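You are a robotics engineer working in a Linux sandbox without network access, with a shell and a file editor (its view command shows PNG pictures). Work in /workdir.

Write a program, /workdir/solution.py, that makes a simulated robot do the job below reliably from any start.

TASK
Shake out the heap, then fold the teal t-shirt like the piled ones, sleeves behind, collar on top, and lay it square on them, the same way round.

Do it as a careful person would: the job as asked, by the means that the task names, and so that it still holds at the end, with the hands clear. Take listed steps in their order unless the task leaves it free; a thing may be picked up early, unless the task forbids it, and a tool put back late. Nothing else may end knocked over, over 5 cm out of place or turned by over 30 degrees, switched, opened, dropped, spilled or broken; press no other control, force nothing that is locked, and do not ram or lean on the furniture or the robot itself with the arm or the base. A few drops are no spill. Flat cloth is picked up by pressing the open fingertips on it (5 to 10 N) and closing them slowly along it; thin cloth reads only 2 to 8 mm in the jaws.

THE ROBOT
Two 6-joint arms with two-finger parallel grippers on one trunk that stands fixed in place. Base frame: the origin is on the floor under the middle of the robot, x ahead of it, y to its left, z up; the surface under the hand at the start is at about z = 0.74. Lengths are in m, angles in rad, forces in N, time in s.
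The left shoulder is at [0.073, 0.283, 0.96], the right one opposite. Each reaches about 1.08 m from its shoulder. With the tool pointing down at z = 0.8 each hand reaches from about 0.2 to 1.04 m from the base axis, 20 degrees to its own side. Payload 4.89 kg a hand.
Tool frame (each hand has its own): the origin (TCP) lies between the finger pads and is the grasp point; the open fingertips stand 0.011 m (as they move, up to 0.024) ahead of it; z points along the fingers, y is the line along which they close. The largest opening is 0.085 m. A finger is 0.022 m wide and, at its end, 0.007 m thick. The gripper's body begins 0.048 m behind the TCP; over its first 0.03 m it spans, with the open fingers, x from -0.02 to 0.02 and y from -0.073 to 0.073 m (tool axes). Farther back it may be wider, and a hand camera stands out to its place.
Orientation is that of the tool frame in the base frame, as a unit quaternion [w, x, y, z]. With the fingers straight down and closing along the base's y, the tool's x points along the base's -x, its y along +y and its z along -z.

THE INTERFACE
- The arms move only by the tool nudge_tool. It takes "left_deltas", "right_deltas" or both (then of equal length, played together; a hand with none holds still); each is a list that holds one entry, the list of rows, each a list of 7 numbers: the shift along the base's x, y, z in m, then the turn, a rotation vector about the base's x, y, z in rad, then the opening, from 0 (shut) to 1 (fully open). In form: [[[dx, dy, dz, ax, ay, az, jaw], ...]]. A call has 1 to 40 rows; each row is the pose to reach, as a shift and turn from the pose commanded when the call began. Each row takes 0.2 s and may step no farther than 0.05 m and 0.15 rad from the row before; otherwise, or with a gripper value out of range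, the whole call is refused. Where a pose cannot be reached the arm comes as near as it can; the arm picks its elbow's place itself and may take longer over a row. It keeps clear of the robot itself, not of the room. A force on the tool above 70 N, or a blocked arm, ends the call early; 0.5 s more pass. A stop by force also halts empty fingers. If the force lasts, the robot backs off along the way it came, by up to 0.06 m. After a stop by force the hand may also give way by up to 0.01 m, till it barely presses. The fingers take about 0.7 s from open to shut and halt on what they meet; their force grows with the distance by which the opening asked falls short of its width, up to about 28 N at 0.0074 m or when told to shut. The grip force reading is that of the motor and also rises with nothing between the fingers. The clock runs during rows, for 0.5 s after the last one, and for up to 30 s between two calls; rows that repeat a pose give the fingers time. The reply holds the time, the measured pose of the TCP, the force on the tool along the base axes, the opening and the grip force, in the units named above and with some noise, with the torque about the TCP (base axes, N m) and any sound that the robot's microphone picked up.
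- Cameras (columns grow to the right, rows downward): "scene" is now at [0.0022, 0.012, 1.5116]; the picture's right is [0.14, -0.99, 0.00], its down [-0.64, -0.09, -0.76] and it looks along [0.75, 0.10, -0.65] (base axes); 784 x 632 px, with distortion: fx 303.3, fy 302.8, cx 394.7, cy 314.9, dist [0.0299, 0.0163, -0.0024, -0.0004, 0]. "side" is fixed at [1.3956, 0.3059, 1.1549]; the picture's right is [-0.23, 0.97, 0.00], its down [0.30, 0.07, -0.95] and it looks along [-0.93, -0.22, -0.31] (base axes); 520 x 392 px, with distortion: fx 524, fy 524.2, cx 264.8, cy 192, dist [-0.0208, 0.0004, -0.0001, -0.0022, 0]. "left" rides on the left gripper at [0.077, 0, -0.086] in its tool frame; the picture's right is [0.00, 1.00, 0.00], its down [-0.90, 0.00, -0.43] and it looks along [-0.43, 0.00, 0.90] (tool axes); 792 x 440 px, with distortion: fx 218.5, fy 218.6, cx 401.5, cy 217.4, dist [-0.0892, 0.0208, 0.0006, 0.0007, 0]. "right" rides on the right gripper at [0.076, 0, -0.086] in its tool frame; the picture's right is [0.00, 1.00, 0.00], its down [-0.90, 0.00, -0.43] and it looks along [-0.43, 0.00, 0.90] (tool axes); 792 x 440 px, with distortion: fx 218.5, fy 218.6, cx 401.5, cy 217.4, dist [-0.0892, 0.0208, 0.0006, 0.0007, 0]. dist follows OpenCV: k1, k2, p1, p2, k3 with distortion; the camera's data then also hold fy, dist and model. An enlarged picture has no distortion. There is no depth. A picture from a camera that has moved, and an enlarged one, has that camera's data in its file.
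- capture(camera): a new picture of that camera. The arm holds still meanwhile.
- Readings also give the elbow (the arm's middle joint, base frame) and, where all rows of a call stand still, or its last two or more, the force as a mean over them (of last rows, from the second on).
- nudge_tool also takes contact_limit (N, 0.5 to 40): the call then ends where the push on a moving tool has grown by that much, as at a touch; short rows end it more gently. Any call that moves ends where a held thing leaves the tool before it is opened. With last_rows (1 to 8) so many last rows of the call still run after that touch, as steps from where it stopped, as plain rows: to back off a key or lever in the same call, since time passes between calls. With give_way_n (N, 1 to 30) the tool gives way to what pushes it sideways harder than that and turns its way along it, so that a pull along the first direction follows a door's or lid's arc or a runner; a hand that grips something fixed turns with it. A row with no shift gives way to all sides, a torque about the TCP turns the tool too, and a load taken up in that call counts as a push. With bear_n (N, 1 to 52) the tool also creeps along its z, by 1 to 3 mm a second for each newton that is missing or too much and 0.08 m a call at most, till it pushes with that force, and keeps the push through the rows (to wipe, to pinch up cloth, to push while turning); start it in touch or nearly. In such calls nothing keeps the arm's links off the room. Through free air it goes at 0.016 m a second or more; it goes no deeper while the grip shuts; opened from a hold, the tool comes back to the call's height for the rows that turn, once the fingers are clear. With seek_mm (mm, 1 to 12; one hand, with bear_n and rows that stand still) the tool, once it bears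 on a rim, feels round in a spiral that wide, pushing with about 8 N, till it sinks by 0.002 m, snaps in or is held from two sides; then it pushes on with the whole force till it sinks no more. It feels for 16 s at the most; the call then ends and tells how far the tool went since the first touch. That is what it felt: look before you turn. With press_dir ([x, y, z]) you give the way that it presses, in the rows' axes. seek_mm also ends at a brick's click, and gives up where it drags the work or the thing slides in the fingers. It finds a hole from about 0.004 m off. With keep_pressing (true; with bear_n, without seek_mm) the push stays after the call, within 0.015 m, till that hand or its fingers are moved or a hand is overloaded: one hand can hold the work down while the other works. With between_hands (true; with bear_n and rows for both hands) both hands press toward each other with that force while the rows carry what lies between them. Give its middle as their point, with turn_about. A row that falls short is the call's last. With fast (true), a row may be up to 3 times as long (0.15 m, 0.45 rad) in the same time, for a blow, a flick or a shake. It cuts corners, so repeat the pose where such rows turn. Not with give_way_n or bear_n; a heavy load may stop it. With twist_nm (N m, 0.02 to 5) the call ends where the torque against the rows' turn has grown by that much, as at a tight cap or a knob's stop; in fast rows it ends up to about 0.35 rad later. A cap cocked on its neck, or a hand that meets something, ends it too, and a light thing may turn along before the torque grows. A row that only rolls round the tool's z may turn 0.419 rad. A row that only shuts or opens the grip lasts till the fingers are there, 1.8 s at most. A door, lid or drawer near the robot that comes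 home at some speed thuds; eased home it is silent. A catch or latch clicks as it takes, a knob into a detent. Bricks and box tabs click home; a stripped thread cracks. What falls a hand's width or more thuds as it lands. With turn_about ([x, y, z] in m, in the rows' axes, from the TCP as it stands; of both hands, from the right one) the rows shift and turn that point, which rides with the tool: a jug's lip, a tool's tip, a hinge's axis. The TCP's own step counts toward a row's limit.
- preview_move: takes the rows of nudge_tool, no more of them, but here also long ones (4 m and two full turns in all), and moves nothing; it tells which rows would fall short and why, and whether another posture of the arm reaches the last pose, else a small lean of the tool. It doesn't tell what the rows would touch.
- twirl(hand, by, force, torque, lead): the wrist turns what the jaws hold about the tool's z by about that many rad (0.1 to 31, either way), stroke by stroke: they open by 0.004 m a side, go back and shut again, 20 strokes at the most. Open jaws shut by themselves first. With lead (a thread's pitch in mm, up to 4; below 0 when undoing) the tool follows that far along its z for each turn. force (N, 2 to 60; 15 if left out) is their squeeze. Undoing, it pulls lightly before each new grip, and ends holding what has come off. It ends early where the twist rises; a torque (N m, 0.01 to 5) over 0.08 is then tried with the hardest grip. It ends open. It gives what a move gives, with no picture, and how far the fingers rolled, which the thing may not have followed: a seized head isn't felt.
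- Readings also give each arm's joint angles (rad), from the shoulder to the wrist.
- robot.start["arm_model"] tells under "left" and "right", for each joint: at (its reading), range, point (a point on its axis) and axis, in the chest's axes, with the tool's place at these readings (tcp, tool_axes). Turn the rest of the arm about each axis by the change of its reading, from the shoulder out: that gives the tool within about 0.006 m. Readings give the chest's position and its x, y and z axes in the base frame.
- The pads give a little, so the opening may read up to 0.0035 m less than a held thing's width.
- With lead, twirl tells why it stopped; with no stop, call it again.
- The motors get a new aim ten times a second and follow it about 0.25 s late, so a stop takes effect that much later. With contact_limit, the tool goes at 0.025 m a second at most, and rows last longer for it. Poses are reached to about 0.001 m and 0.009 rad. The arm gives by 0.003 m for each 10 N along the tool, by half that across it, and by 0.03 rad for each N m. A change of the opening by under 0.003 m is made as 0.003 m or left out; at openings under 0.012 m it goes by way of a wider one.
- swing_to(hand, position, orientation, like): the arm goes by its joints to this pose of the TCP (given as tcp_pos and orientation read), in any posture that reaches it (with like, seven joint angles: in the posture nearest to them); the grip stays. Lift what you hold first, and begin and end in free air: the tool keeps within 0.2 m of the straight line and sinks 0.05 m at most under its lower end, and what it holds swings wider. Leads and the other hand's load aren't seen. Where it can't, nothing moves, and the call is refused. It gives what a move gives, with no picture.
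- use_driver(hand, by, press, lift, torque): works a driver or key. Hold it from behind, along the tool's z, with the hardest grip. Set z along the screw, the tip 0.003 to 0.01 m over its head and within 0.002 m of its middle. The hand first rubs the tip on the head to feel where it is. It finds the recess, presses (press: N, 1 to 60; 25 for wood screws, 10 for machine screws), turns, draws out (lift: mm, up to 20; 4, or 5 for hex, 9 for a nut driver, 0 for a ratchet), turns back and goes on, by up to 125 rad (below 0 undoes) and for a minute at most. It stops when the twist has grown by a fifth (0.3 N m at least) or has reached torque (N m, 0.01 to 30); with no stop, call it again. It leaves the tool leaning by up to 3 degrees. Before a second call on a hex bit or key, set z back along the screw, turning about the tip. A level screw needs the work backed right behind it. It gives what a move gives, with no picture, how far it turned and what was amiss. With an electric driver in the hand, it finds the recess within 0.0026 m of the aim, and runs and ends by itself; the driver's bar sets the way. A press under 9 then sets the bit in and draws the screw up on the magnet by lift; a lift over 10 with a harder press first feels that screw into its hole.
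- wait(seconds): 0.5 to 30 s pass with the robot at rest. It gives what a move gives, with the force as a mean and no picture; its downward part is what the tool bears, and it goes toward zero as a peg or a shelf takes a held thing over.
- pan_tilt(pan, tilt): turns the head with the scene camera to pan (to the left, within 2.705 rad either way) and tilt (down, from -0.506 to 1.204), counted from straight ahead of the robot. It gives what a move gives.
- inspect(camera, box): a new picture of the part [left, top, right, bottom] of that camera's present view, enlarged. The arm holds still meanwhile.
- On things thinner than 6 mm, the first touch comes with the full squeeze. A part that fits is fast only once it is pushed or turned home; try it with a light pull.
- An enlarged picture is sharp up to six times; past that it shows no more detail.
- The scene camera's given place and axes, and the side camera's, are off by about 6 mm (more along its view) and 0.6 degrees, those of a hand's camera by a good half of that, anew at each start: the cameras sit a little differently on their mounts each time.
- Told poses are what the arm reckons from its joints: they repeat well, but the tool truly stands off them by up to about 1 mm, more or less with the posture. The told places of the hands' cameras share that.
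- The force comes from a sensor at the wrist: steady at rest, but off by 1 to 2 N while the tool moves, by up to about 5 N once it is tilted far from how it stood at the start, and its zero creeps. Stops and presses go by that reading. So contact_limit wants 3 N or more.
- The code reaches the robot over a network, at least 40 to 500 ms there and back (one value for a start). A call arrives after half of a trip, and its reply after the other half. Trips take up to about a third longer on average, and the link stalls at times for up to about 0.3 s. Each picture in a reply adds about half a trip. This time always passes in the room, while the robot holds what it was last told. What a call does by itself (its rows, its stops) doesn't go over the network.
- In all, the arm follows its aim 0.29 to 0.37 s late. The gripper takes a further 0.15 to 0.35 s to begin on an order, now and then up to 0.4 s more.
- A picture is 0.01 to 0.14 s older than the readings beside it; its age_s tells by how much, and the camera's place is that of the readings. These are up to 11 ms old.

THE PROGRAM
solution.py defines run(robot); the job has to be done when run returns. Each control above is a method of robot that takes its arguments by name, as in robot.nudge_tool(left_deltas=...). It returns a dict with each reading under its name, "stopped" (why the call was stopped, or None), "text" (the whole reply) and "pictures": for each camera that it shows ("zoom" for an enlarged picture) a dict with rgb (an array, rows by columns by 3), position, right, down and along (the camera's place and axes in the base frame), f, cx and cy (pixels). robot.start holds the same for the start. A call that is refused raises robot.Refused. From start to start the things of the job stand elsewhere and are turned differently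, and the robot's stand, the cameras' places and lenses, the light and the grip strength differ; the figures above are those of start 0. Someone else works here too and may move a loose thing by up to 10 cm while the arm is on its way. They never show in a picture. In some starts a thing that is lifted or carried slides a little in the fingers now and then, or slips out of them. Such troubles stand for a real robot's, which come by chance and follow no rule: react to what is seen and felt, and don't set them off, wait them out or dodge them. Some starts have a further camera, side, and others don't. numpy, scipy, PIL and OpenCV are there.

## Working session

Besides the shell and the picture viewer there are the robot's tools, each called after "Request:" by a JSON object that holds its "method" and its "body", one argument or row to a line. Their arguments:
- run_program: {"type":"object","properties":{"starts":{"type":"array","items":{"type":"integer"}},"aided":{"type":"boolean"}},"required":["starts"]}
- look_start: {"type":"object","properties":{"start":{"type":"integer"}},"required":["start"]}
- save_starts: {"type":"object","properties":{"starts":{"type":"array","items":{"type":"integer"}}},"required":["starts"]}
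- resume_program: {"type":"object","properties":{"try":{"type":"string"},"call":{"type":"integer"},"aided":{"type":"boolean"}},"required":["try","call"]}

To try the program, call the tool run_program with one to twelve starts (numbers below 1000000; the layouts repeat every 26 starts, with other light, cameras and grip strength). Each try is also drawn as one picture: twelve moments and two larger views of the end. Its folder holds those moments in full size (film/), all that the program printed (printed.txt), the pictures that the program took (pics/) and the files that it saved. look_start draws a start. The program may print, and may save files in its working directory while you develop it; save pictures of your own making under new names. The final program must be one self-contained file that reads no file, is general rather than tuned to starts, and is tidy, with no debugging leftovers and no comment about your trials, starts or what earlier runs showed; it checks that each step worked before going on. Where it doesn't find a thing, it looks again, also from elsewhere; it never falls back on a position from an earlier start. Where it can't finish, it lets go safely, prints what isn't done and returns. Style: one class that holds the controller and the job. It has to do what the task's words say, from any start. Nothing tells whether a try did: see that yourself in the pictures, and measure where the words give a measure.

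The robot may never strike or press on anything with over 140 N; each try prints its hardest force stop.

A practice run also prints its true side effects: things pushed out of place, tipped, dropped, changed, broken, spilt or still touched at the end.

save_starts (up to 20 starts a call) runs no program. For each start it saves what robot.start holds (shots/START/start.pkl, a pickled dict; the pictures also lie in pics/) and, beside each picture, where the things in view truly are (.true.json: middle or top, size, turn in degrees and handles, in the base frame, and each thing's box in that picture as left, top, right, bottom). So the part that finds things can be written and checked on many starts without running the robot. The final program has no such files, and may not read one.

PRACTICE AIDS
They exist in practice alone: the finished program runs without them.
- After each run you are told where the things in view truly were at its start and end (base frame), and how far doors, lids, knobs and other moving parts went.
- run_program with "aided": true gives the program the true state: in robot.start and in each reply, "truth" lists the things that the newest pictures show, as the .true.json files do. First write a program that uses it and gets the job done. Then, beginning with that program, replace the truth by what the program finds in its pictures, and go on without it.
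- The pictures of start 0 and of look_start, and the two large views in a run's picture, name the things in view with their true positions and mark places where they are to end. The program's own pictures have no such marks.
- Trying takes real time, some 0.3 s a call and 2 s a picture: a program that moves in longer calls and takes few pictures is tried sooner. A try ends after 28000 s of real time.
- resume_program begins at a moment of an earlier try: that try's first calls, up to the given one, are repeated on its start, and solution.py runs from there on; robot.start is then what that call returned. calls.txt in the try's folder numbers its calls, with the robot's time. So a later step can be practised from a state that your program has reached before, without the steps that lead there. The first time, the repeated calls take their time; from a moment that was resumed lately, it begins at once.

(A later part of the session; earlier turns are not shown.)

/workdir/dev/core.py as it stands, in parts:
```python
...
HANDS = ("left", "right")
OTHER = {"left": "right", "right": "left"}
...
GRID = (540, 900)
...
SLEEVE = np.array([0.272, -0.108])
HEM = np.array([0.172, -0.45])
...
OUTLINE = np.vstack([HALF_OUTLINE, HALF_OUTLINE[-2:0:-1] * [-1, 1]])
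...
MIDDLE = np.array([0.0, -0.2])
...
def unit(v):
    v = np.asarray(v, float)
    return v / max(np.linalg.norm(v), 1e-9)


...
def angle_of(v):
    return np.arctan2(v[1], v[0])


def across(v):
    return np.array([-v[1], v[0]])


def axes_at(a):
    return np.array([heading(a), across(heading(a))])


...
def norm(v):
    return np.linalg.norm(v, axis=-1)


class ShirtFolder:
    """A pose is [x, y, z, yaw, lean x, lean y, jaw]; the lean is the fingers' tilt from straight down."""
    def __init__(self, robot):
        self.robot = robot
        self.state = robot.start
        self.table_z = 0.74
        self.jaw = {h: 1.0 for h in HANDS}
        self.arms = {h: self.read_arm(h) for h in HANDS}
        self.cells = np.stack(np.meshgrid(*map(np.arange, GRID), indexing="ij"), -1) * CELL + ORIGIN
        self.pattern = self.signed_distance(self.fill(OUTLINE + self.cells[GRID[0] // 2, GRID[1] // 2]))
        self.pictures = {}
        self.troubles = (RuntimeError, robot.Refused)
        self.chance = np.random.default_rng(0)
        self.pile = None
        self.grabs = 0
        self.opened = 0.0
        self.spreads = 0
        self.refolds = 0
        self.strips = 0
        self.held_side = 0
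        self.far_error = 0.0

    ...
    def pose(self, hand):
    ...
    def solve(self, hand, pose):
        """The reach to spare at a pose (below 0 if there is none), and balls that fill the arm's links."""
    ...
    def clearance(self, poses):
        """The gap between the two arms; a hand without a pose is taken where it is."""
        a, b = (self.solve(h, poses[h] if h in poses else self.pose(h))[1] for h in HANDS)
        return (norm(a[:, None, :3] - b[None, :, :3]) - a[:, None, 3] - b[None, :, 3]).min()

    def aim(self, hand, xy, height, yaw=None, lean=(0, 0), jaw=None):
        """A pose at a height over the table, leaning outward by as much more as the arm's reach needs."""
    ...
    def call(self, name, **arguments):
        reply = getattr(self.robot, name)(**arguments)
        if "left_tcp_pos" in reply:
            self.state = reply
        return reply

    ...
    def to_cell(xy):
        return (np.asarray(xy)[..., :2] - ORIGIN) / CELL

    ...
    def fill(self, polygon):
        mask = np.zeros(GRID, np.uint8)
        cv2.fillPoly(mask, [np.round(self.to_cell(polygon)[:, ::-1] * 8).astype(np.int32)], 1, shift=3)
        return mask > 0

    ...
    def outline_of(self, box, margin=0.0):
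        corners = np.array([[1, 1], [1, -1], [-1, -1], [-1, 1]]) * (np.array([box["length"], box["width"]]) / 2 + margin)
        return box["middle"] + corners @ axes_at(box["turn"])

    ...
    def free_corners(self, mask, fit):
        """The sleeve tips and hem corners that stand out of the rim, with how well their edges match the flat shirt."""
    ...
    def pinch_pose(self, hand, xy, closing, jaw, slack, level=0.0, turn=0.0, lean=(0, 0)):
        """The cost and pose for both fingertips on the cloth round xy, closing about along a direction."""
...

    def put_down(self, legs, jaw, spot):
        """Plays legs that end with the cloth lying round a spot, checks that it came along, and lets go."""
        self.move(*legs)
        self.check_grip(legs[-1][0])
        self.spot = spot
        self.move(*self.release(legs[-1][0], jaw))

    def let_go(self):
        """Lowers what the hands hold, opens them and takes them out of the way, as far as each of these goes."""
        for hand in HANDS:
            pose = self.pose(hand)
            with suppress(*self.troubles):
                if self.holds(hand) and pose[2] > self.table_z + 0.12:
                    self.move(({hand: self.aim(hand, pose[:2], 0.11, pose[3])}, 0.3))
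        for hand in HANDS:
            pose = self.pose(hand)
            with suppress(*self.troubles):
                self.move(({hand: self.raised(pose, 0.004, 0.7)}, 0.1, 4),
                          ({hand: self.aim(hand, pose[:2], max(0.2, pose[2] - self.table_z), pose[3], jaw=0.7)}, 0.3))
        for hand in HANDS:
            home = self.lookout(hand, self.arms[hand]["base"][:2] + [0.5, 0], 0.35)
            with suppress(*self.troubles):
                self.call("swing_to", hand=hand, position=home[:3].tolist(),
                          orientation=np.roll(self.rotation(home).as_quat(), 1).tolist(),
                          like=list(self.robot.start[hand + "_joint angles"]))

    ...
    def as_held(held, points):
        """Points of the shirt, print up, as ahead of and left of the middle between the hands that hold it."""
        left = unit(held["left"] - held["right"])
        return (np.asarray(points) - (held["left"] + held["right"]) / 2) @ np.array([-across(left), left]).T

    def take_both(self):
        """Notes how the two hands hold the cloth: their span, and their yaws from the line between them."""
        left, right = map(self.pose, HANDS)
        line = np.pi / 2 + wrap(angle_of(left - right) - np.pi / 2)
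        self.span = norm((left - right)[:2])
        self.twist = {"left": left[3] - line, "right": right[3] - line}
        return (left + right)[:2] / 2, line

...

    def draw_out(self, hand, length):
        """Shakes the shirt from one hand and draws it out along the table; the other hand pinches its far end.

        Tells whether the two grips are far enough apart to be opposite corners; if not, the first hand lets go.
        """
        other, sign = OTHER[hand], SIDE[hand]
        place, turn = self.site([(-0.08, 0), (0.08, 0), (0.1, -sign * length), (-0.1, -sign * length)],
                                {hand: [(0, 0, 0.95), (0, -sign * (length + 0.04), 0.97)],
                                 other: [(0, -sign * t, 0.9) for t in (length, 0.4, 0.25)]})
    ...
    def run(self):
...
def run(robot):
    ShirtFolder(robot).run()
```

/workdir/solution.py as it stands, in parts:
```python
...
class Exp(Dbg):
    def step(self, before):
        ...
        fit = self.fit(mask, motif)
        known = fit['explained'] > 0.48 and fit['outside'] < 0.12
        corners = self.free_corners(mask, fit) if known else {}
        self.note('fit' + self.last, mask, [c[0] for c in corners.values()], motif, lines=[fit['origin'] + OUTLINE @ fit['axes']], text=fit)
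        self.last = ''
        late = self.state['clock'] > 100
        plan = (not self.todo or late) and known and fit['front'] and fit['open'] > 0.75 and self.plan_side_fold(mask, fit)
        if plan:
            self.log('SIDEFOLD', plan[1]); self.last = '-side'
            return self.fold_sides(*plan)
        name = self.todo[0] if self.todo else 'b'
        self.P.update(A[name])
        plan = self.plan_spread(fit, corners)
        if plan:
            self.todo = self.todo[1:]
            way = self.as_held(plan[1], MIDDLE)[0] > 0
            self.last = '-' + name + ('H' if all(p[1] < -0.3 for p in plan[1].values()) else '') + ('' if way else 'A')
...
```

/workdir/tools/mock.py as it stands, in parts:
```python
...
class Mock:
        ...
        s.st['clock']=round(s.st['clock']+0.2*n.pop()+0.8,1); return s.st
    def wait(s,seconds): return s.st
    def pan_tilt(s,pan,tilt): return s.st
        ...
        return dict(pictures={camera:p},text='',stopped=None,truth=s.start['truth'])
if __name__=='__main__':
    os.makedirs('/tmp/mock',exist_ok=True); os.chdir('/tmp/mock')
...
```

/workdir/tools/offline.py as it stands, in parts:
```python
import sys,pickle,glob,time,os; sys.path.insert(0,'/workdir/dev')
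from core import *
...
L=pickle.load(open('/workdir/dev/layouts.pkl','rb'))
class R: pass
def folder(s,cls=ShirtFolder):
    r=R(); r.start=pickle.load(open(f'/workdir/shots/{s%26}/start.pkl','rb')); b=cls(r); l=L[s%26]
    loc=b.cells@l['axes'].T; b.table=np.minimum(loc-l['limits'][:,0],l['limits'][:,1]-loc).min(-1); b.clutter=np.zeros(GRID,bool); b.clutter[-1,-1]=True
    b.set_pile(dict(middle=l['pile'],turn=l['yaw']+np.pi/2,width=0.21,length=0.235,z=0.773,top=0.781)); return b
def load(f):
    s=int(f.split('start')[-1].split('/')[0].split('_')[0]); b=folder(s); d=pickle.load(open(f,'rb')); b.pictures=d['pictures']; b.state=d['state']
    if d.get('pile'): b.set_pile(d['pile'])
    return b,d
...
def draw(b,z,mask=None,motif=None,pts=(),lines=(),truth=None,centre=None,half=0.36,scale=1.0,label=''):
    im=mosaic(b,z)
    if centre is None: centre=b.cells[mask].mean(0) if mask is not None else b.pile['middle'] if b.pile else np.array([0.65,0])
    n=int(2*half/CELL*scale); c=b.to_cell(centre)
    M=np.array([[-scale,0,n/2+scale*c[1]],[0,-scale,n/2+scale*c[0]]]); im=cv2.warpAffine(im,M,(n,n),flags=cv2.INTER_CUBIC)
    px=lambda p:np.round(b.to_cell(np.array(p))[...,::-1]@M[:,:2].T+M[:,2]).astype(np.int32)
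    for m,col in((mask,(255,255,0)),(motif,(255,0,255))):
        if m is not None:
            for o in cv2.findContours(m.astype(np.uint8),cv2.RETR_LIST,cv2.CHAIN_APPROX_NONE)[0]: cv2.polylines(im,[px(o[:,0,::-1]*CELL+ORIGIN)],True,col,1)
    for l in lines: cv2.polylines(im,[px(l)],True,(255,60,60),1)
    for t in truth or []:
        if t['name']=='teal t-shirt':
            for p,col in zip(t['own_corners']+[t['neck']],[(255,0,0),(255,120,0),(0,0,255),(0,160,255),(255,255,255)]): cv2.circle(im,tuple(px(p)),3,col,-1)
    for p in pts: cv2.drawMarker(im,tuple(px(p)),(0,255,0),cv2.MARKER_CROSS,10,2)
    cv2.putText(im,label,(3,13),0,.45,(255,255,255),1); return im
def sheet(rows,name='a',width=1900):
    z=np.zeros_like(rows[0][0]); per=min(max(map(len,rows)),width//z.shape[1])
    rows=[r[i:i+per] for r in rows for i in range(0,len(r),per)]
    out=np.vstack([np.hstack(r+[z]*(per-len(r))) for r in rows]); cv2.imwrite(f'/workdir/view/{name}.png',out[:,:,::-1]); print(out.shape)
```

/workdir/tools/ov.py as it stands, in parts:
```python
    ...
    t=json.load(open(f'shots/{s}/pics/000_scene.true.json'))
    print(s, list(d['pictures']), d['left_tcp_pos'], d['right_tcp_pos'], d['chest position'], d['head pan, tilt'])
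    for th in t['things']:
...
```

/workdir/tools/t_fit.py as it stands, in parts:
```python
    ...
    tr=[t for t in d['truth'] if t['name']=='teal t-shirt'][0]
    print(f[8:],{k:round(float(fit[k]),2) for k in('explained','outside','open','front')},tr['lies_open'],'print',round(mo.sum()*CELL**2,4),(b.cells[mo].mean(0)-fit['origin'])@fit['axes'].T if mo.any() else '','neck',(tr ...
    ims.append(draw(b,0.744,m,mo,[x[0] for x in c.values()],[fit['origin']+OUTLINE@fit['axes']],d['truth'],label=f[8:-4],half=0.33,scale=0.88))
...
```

```bash
cd /workdir; cat > dev/dbg.py <<'E'
import time, json, pickle, sys, traceback
import core
from core import *
class Dbg(ShirtFolder):
    """Development logging."""
    def log(self,*a):
        with open('log.txt','a') as f: print(*a,file=f)
    def call(self,name,**k):
        t=time.time(); cpu=time.process_time()-getattr(self,'cpu',0)
        try: r=super().call(name,**k)
        except self.robot.Refused as e:
            self.log('  REFUSED',name,e); raise
        self.cpu=time.process_time()
        self.ncall=getattr(self,'ncall',0)+1
        if r.get('truth'): self.truth=r['truth']
        if 'left_tcp_pos' in r:
            n=len((k.get('left_deltas') or k.get('right_deltas') or [[]])[0])
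            opt={a:b for a,b in k.items() if 'deltas' not in a and a!='fast' and name!='swing_to'}
            self.log(f"  [{self.ncall}] {name[:5]} n={n} {opt or ''} cpu {cpu:.1f} real {time.time()-t:.0f} t={r['clock']}",' | '.join(f"{h[0]} {np.round(r[h+'_tcp_pos'],3).tolist()} w{r[h+'_grip_width']} F{np.round(r[h+'_contact_force']).astype(int).tolist()}" for h in HANDS))
            for l in r['text'].split('\n'):
                if l and not any(l.startswith(x) for x in('left_','right_','clock','chest','head','left joints','right joints')): self.log('      !',l[:250])
        return r
    def shirt_truth(self):
        for t in getattr(self,'truth',None) or self.robot.start.get('truth',[]):
            if t['name']=='teal t-shirt': return t
    def note(self,name=None,mask=None,pts=(),motif=None,lines=(),text=None,cameras=(),z=None):
        np.set_printoptions(precision=3,suppress=True,linewidth=300,legacy='1.25')
        if text is not None:
            if isinstance(text,dict): text={k:(np.round(np.asarray(v,float),3).tolist() if not isinstance(v,dict) else {a:np.round(b,3).tolist() for a,b in v.items()}) for k,v in text.items()}
            self.log(name or '',str(text).replace('\n','').replace('array',''))
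        if name is None: return
        self.nshow=getattr(self,'nshow',0)+1
        for c in cameras:
            if c in self.robot.start['pictures'] or c=='scene':
                cv2.imwrite(f'c{self.nshow:02d}_{name}_{c}.png',self.call('capture',camera=c)['pictures'][c]['rgb'][:,:,::-1])
        t=self.shirt_truth()
        if t: self.log('   truth',name,'open',t['lies_open'],t['own_corners'],t['neck'],'top',t['top_z'],'corners',t['corners'])
        pickle.dump(dict(name=name,pictures=self.pictures,truth=getattr(self,'truth',None),state={k:v for k,v in self.state.items() if k!='pictures'},jaw=self.jaw,pile=self.pile,
             mask=None if mask is None else np.packbits(mask),motif=None if motif is None else np.packbits(motif),pts=pts,lines=lines,z=z or (self.pile['z'] if name=='pile' else 0.744)),open(f'd{self.nshow:02d}_{name}.pkl','wb'))
        if name=='pile': np.savez_compressed('table.npz',table=self.table.astype(np.float16),clutter=self.clutter)
    last=''
    def measure_pile(self,*a):
        super().measure_pile(*a); self.note('pile',lines=[self.outline_of(self.pile)],text=self.pile)
        self.log('   truth pile',[(t['centre'],t['yaw']) for t in getattr(self,'truth',None) or [] if t['name'].startswith('folded')])
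    def find_shirt(self):
        r=super().find_shirt()
        if r and sys._getframe(1).f_code.co_name=='draw_out': self.note('line',r[0],[],r[1])
        return r
    def grab_heap(self,mask):
        self.note('heap',mask); return super().grab_heap(mask)
    def fit(self,mask,motif):
        f=super().fit(mask,motif); c=self.free_corners(mask,f)
        self.note('fit'+self.last,mask,[p[0] for p in c.values()],motif,lines=[f['origin']+OUTLINE@f['axes']],text=dict(f,clean={k[0][0]+str(k[1]):v[1] for k,v in c.items()})); self.last=''
        return f
    def as_strip(self,mask,motif):
        s=super().as_strip(mask,motif)
        if s:
            n=self.held_side; e=lambda side:side*np.polyval(s['edges'][side],[s['collar']-0.04,0,s['hem']+0.02])
            self.note('strip'+self.last,mask,[],motif,text=dict(s,near=e(n),far=e(-n),far_error=self.far_error),cameras=('side',)); self.last=''
        return s
    def on_pile(self,strip):
        r=super().on_pile(strip)
        self.note('end',cameras=('side',),z=self.pile['top']+0.012,lines=[self.outline_of(self.pile)],text=dict(shift=r[0],jut=r[1]) if r else 'none')
        self.log('   truth pile',[(t['centre'],t['yaw']) for t in getattr(self,'truth',None) or [] if t['name'].startswith('folded')])
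        return r
    def spread(self,poses,held):
        self.last='-sp'+('' if self.as_held(held,MIDDLE)[0]>0 else 'A'); self.log('SPREAD',self.last,held); return super().spread(poses,held)
    def fold_sides(self,poses,held):
        self.last='-side'+('' if self.as_held(held,MIDDLE)[0]>0 else 'A'); self.log('SIDEFOLD',self.last,held); return super().fold_sides(poses,held)
    def open_diagonal(self):
        self.last='-dg'; self.take_both(); self.log('DIAG',round(self.span,3)); return super().open_diagonal()
    def site(self,*a,**k):
        r=super().site(*a,**k); self.note(text=('site',r)); return r
    def recover(self):
        self.note(text=('trouble',sys.exc_info()[1])); return super().recover()
def which_start(robot):
    p=np.array(robot.start['left_tcp_pos'][:2]+robot.start['right_tcp_pos'][:2])
    K=pickle.load(open('/workdir/dev/keys.pkl','rb'))
    return int(np.argmin(norm(K-p)))
E
cat > tools/synth.py <<'E'
"""Runs the stages on ideal cloth shapes; reports reach and clearance along all paths."""
from offline import *
from mock import Mock
import traceback, core
sys.path.insert(0,'/workdir')
Base=ShirtFolder
if os.environ.get('EXP'):
    import solution; Base=solution.Exp
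def rigid(src,dst):
    a=angle_of(dst[1]-dst[0])-angle_of(src[1]-src[0]); R=axes_at(a)
    return lambda p:(np.asarray(p)-src.mean(0))@R+dst.mean(0)
VASE=np.array([(-0.015,-0.095),(0.015,-0.095),(0.04,-0.16),(0.04,-0.215),(-0.04,-0.215),(-0.04,-0.16)])
class S(Base):
    stage='heap'
    def log(s,*a): pass
    def note(s,*a,**k): pass
    def call(s,*a,**k): return ShirtFolder.call(s,*a,**k)
    def photo(s,c): return None
    def track_pile(s): pass
    def measure_pile(s,*a): s.look(s.pile['middle'],apart=0.13,height=0.3)
    def on_pile(s,strip): s.look(s.pile['middle'],apart=0.13,height=0.33); return np.zeros(2),np.zeros((2,2))
    def recover(s): s.out.append('TROUBLE '+str(sys.exc_info()[1])); raise KeyError
    def route(s,legs):
        paths=super().route(legs); n=max(map(len,paths.values()))
        sp=min(s.solve(h,p)[0] for h,ps in paths.items() for p in ps); cl=min(s.clearance({h:paths[h][k] for h in paths}) for k in range(n))
        f=sys._getframe(2); f=f.f_back if f.f_code.co_name in('put_down',) else f
        if sp<-0.012 or cl<0.012: s.out.append(f'<<{f.f_code.co_name} reach {sp:.3f} clear {cl:.3f}>>')
        return paths
    def find_shirt(s):
        mo=np.zeros(GRID,bool)
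        if s.stage=='heap': m=norm(s.cells-s.heap)<0.09
        elif s.stage=='line': m=s.fill(s.line); s.drawn.append(([s.line],(120,120,120)))
        else: m=np.any([s.fill(p) for p in s.polys],0); mo=s.fill(s.vase) if s.vase is not None else mo; s.drawn.append((s.polys,s.col))
        s.spot=s.cells[m].mean(0); return m,mo
    def look(s,spot,hands=HANDS,*a,**k):
        if len(hands)==1:
            p=s.pose(OTHER[hands[0]])[:2]; d=unit(spot-p); l=0.3 if s.stage=='heap' else 0.55; s.stage='line'
            s.line=np.array([p+across(d)*0.02,p+d*(l-0.1)+across(d)*0.06,p+d*l,p+d*(l-0.1)-across(d)*0.06,p-across(d)*0.02])
        super().look(spot,hands,*a,**k)
    def put_down(s,legs,*a):
        s.end=np.array([legs[-1][0][h][:2] for h in HANDS if h in legs[-1][0]]); super().put_down(legs,*a)
    def open_diagonal(s):
        r=super().open_diagonal(); s.stage='flat'; s.out.append('diag'); s.col=(255,0,255)
        for m in(1,-1):
            O=OUTLINE*[m,1]; src=np.array([HEM*[-m,1]+[m*0.018,0.018],SLEEVE*[m,1]-[m*0.02,0.01]]); H=s.end[::s.FLIP]; T=rigid(src,H); P=T(O)
            n=across(unit(s.end[0]-s.end[1]))
            if (T(SLEEVE*[-m,1])-H[0])@n>0: break
        side=(P-H[0])@n; s.polys=[P-np.minimum(side,0)[:,None]*n,P-2*np.minimum(side,0)[:,None]*n]
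        s.vase=None if s.BACK else T(VASE); return r
    def put(s,held,poly):
        T=rigid(np.array([held[h] for h in HANDS]),s.end); s.polys=[T(poly)]; s.vase=T(VASE)
    def spread(s,poses,held):
        super().spread(poses,held); s.put(held,OUTLINE); s.out.append('spread'+'A'*int(s.as_held(held,MIDDLE)[0]<0)); s.col=(0,0,255)
    def fold_sides(s,poses,held):
        super().fold_sides(poses,held); w=0.096; s.put(held,[(w,-0.017),(0.05,0.01),(-0.05,0.01),(-w,-0.017),(-w,-0.45),(w,-0.45)]); s.out.append('side'+'A'*int(s.as_held(held,MIDDLE)[0]<0)); s.col=(255,255,0)
    def lay_on(s,pile,poses,held):
        super().lay_on(pile,poses,held); s.put(held,[(0.105,-0.017),(0.05,0.01),(-0.05,0.01),(-0.105,-0.017),(-0.105,-0.23),(0.105,-0.23)]); s.out.append('lay')
S.BACK=bool(os.environ.get('BACK')); S.FLIP=-1 if os.environ.get('FLIP') else 1
if __name__=='__main__':
  ims=[]; core.TIME_ALLOWED=200
  for n in map(int,sys.argv[1:] or range(26)):
    b=folder(n,S); b.robot=Mock(n); b.troubles=(RuntimeError,Mock.Refused); b.heap=b.spot=L[n]['heap']; b.out=[]; b.drawn=[]
    try: b.run()
    except KeyError: pass
    except Exception: traceback.print_exc()
    print(n,round(b.state['clock']),' '.join(b.out)[:700],flush=True)
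    im=np.full((*GRID,3),40,np.uint8); im[b.table>0]=(190,160,120); im[b.off_pile<0]=(40,130,120)
    for polys,col in b.drawn: cv2.polylines(im,[np.round(b.to_cell(p)[:,::-1]).astype(np.int32) for p in polys],True,col,3)
    im=cv2.resize(np.ascontiguousarray(im[440::-1,800:100:-1]),None,fx=0.45,fy=0.45,interpolation=cv2.INTER_AREA); cv2.putText(im,str(n),(3,15),0,.6,(255,255,255),2); ims.append(im)
  sheet([ims],os.environ.get('OUT','a'))
E
sed -i 's/^class R: pass/class R:\n    class Refused(Exception): pass/' tools/offline.py
sed -i 's/    def wait(s,seconds): return s.st/    def wait(s,seconds): return s.st\n    def swing_to(s,**k): return s.st/' tools/mock.py
cd tools; (time python synth.py | grep -v "^The t-shirt") > /tmp/s1.txt 2>&1 & cd /workdir/tools; BACK=1 FLIP=1 OUT=b python synth.py | grep -v "^The t-shirt" > /tmp/s2.txt 2>&1; wait; cat /tmp/s1.txt /tmp/s2.txt
```

```text
0 88 diag spread side <<pinch reach 0.091 clear 0.011>> lay
1 86 diag spread side lay
2 88 diag spread side lay
3 88 diag spread side lay
4 88 diag spread side <<pinch reach 0.109 clear 0.009>> lay
5 88 <<draw_out reach 0.006 clear 0.011>> diag <<put_down reach -0.012 clear 0.082>> spread side lay
Not done: the t-shirt does not lie folded on the pile (the time is up).
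6 222 diag diag diag diag diag diag diag diag
7 88 diag spread side lay
8 88 diag spread side lay
9 90 diag spread side <<put_down reach -0.108 clear 0.023>> lay
10 88 diag spread side lay
Not done: the t-shirt does not lie folded on the pile (the time is up).
11 223 diag diag diag diag diag diag diag diag
12 88 diag spread side lay
13 88 diag spread side lay
14 88 diag spread side lay
15 88 diag spread side lay
16 88 diag spread side lay
Not done: the t-shirt does not lie folded on the pile (the time is up).
17 229 diag diag diag diag diag diag diag diag
18 88 diag spread side lay
19 89 diag spread side lay
20 89 diag spread side lay
21 88 diag spread side lay
22 88 diag spread side lay
Not done: the t-shirt does not lie folded on the pile (the time is up).
23 205 <<draw_out reach 0.012 clear -0.015>> diag spread sideA sideA sideA <<draw_out reach 0.012 clear -0.015>> diag spread sideA sideA sideA
24 88 diag spread side lay
25 89 diag spread side lay
(990, 1890, 3)

real	1m44.910s
user	1m42.858s
sys	0m0.565s
0 89 diag spread side <<pinch reach 0.091 clear 0.011>> lay
Not done: the t-shirt does not lie folded on the pile (the time is up).
1 230 diag spreadA side side side diag spreadA side side side diag
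2 88 diag spreadA side lay
3 88 diag spreadA side lay
4 89 diag spread side <<pinch reach 0.109 clear 0.009>> lay
5 89 <<draw_out reach 0.006 clear 0.011>> diag spread side lay
6 90 diag spreadA side lay
7 87 diag spreadA side <<pinch reach 0.068 clear -0.001>> lay
8 88 diag spreadA side <<pinch reach 0.057 clear 0.010>> lay
9 90 diag spreadA side <<put_down reach -0.108 clear 0.032>> lay
10 89 diag spread side lay
Not done: the t-shirt does not lie folded on the pile (the time is up).
11 229 diag spreadA sideA sideA sideA diag spreadA sideA sideA sideA diag
12 88 diag spreadA side lay
13 88 diag spreadA side lay
14 87 diag spreadA side <<pinch reach 0.065 clear 0.009>> lay
15 87 diag spreadA side lay
16 87 diag <<put_down reach -0.013 clear 0.188>> spreadA side <<pinch reach 0.025 clear 0.005>> lay
Not done: the t-shirt does not lie folded on the pile (the time is up).
17 210 diag <<put_down reach 0.006 clear 0.005>> spreadA <<put_down reach 0.010 clear -0.004>> spreadA <<put_down reach 0.010 clear -0.004>> spreadA diag <<put_down reach 0.006 clear 0.005>> spreadA <<put_down reach 0.010 clear -0.004>> spreadA <<put_down reach 0.010 clear -0.004>> spreadA diag <<put_down reach 0.006 clear 0.005>> spreadA
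18 88 diag spreadA side lay
19 89 diag spreadA side <<pinch reach 0.067 clear -0.002>> lay
20 88 diag spreadA side lay
21 88 diag spreadA side lay
22 86 diag spreadA side lay
23 94 <<draw_out reach 0.012 clear -0.015>> diag <<put_down reach 0.006 clear -0.073>> spreadA side <<pinch reach 0.051 clear 0.009>> lay
24 88 diag spreadA side lay
25 88 diag spreadA side lay
(990, 1890, 3)
```

View /workdir/view/a.png

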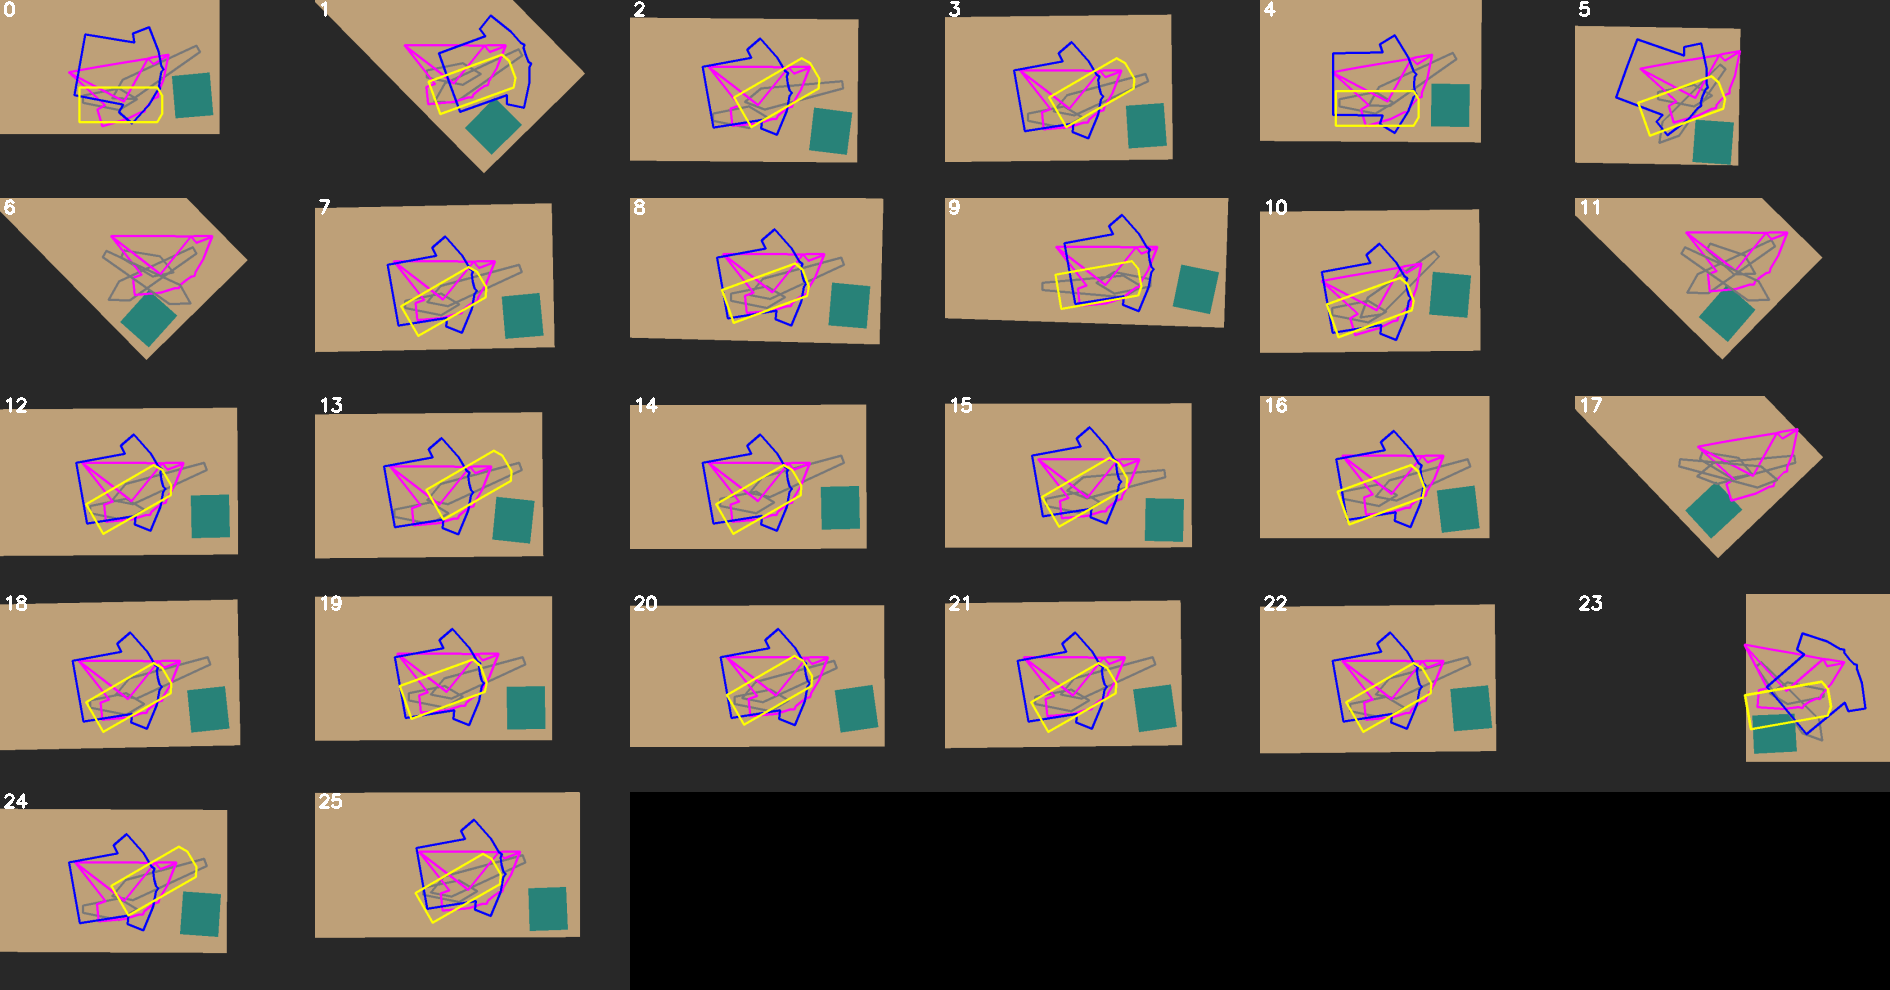

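View /workdir/view/b.png

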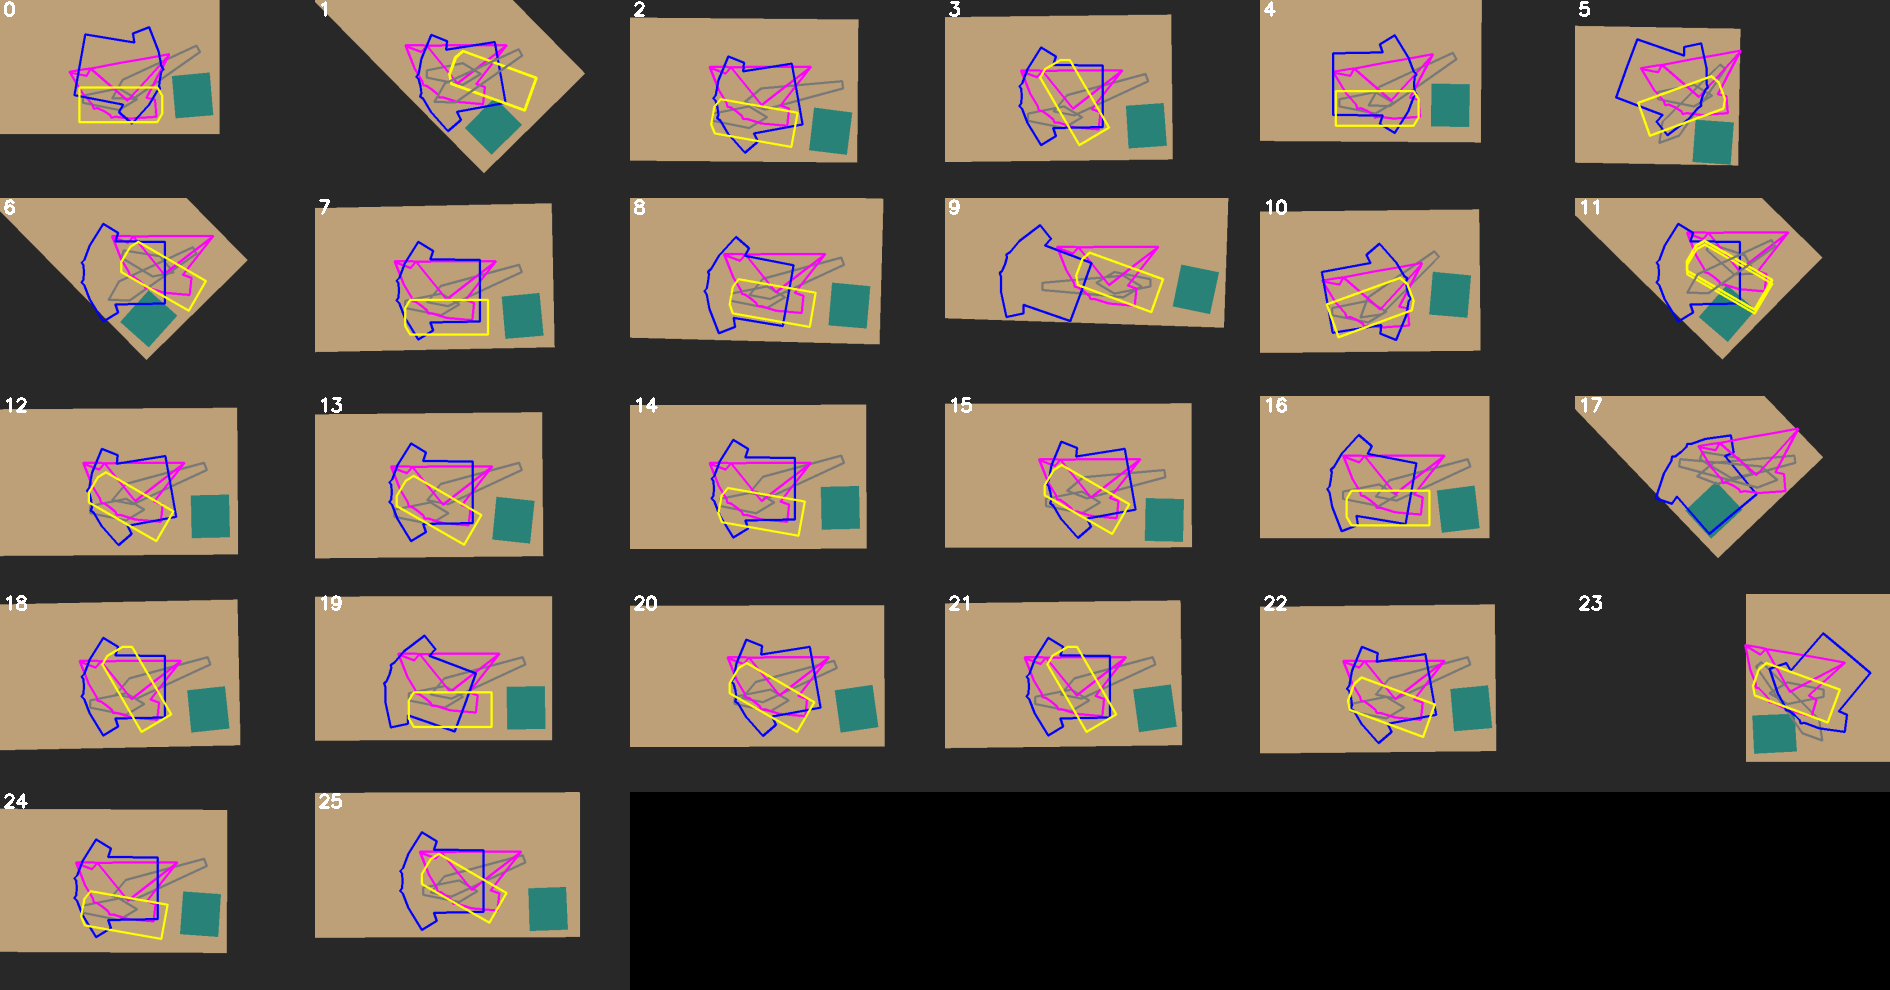

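```bash
cd /workdir/tools; cat > t_reach.py <<'E'
from offline import *
b=folder(7); base=b.arms['left']['base'][:2]
for cl in np.radians([0,20,40,60,75,90,105,120,140,160]):
    r=[r for r in np.arange(0.2,1.1,0.005) if b.pinch_pose('left',base+[r,0],cl,0.6,0)[1] is not None]
    print(round(np.degrees(cl)),r[0].round(3),r[-1].round(3))
for h in (0.035,0.1,0.2,0.3,0.45,0.6):
    r=[(r,norm(p[4:6])) for r in np.arange(0.2,1.12,0.005) for p in [b.aim('left',base+[r,0],h)] if b.solve('left',p)[0]>0]
    print(h,np.round(r[0],2),np.round([x for x in r if x[1]<0.01][-1],2),np.round([x for x in r if x[1]<0.5][-1],2),np.round(r[-1],2))
E
python t_reach.py
```

```text
0 0.225 0.905
20 0.2 0.945
40 0.2 0.985
60 0.26 1.015
75 0.26 1.025
90 0.26 1.03
105 0.26 1.025
120 0.26 1.01
140 0.26 0.985
160 0.26 0.945
0.035 [0.26 0.  ] [0.91 0.  ] [1.01 0.45] [1.05 0.7 ]
0.1 [0.26 0.  ] [0.9 0. ] [1.   0.45] [1.07 0.95]
0.2 [0.26 0.  ] [0.88 0.  ] [0.99 0.45] [1.08 1.1 ]
0.3 [0.26 0.  ] [0.84 0.  ] [0.96 0.45] [1.07 1.2 ]
0.45 [0.26 0.  ] [0.76 0.  ] [0.9  0.45] [1.05 1.3 ]
0.6 [0.26 0.  ] [0.62 0.  ] [0.78 0.45] [1.  1.3]
```

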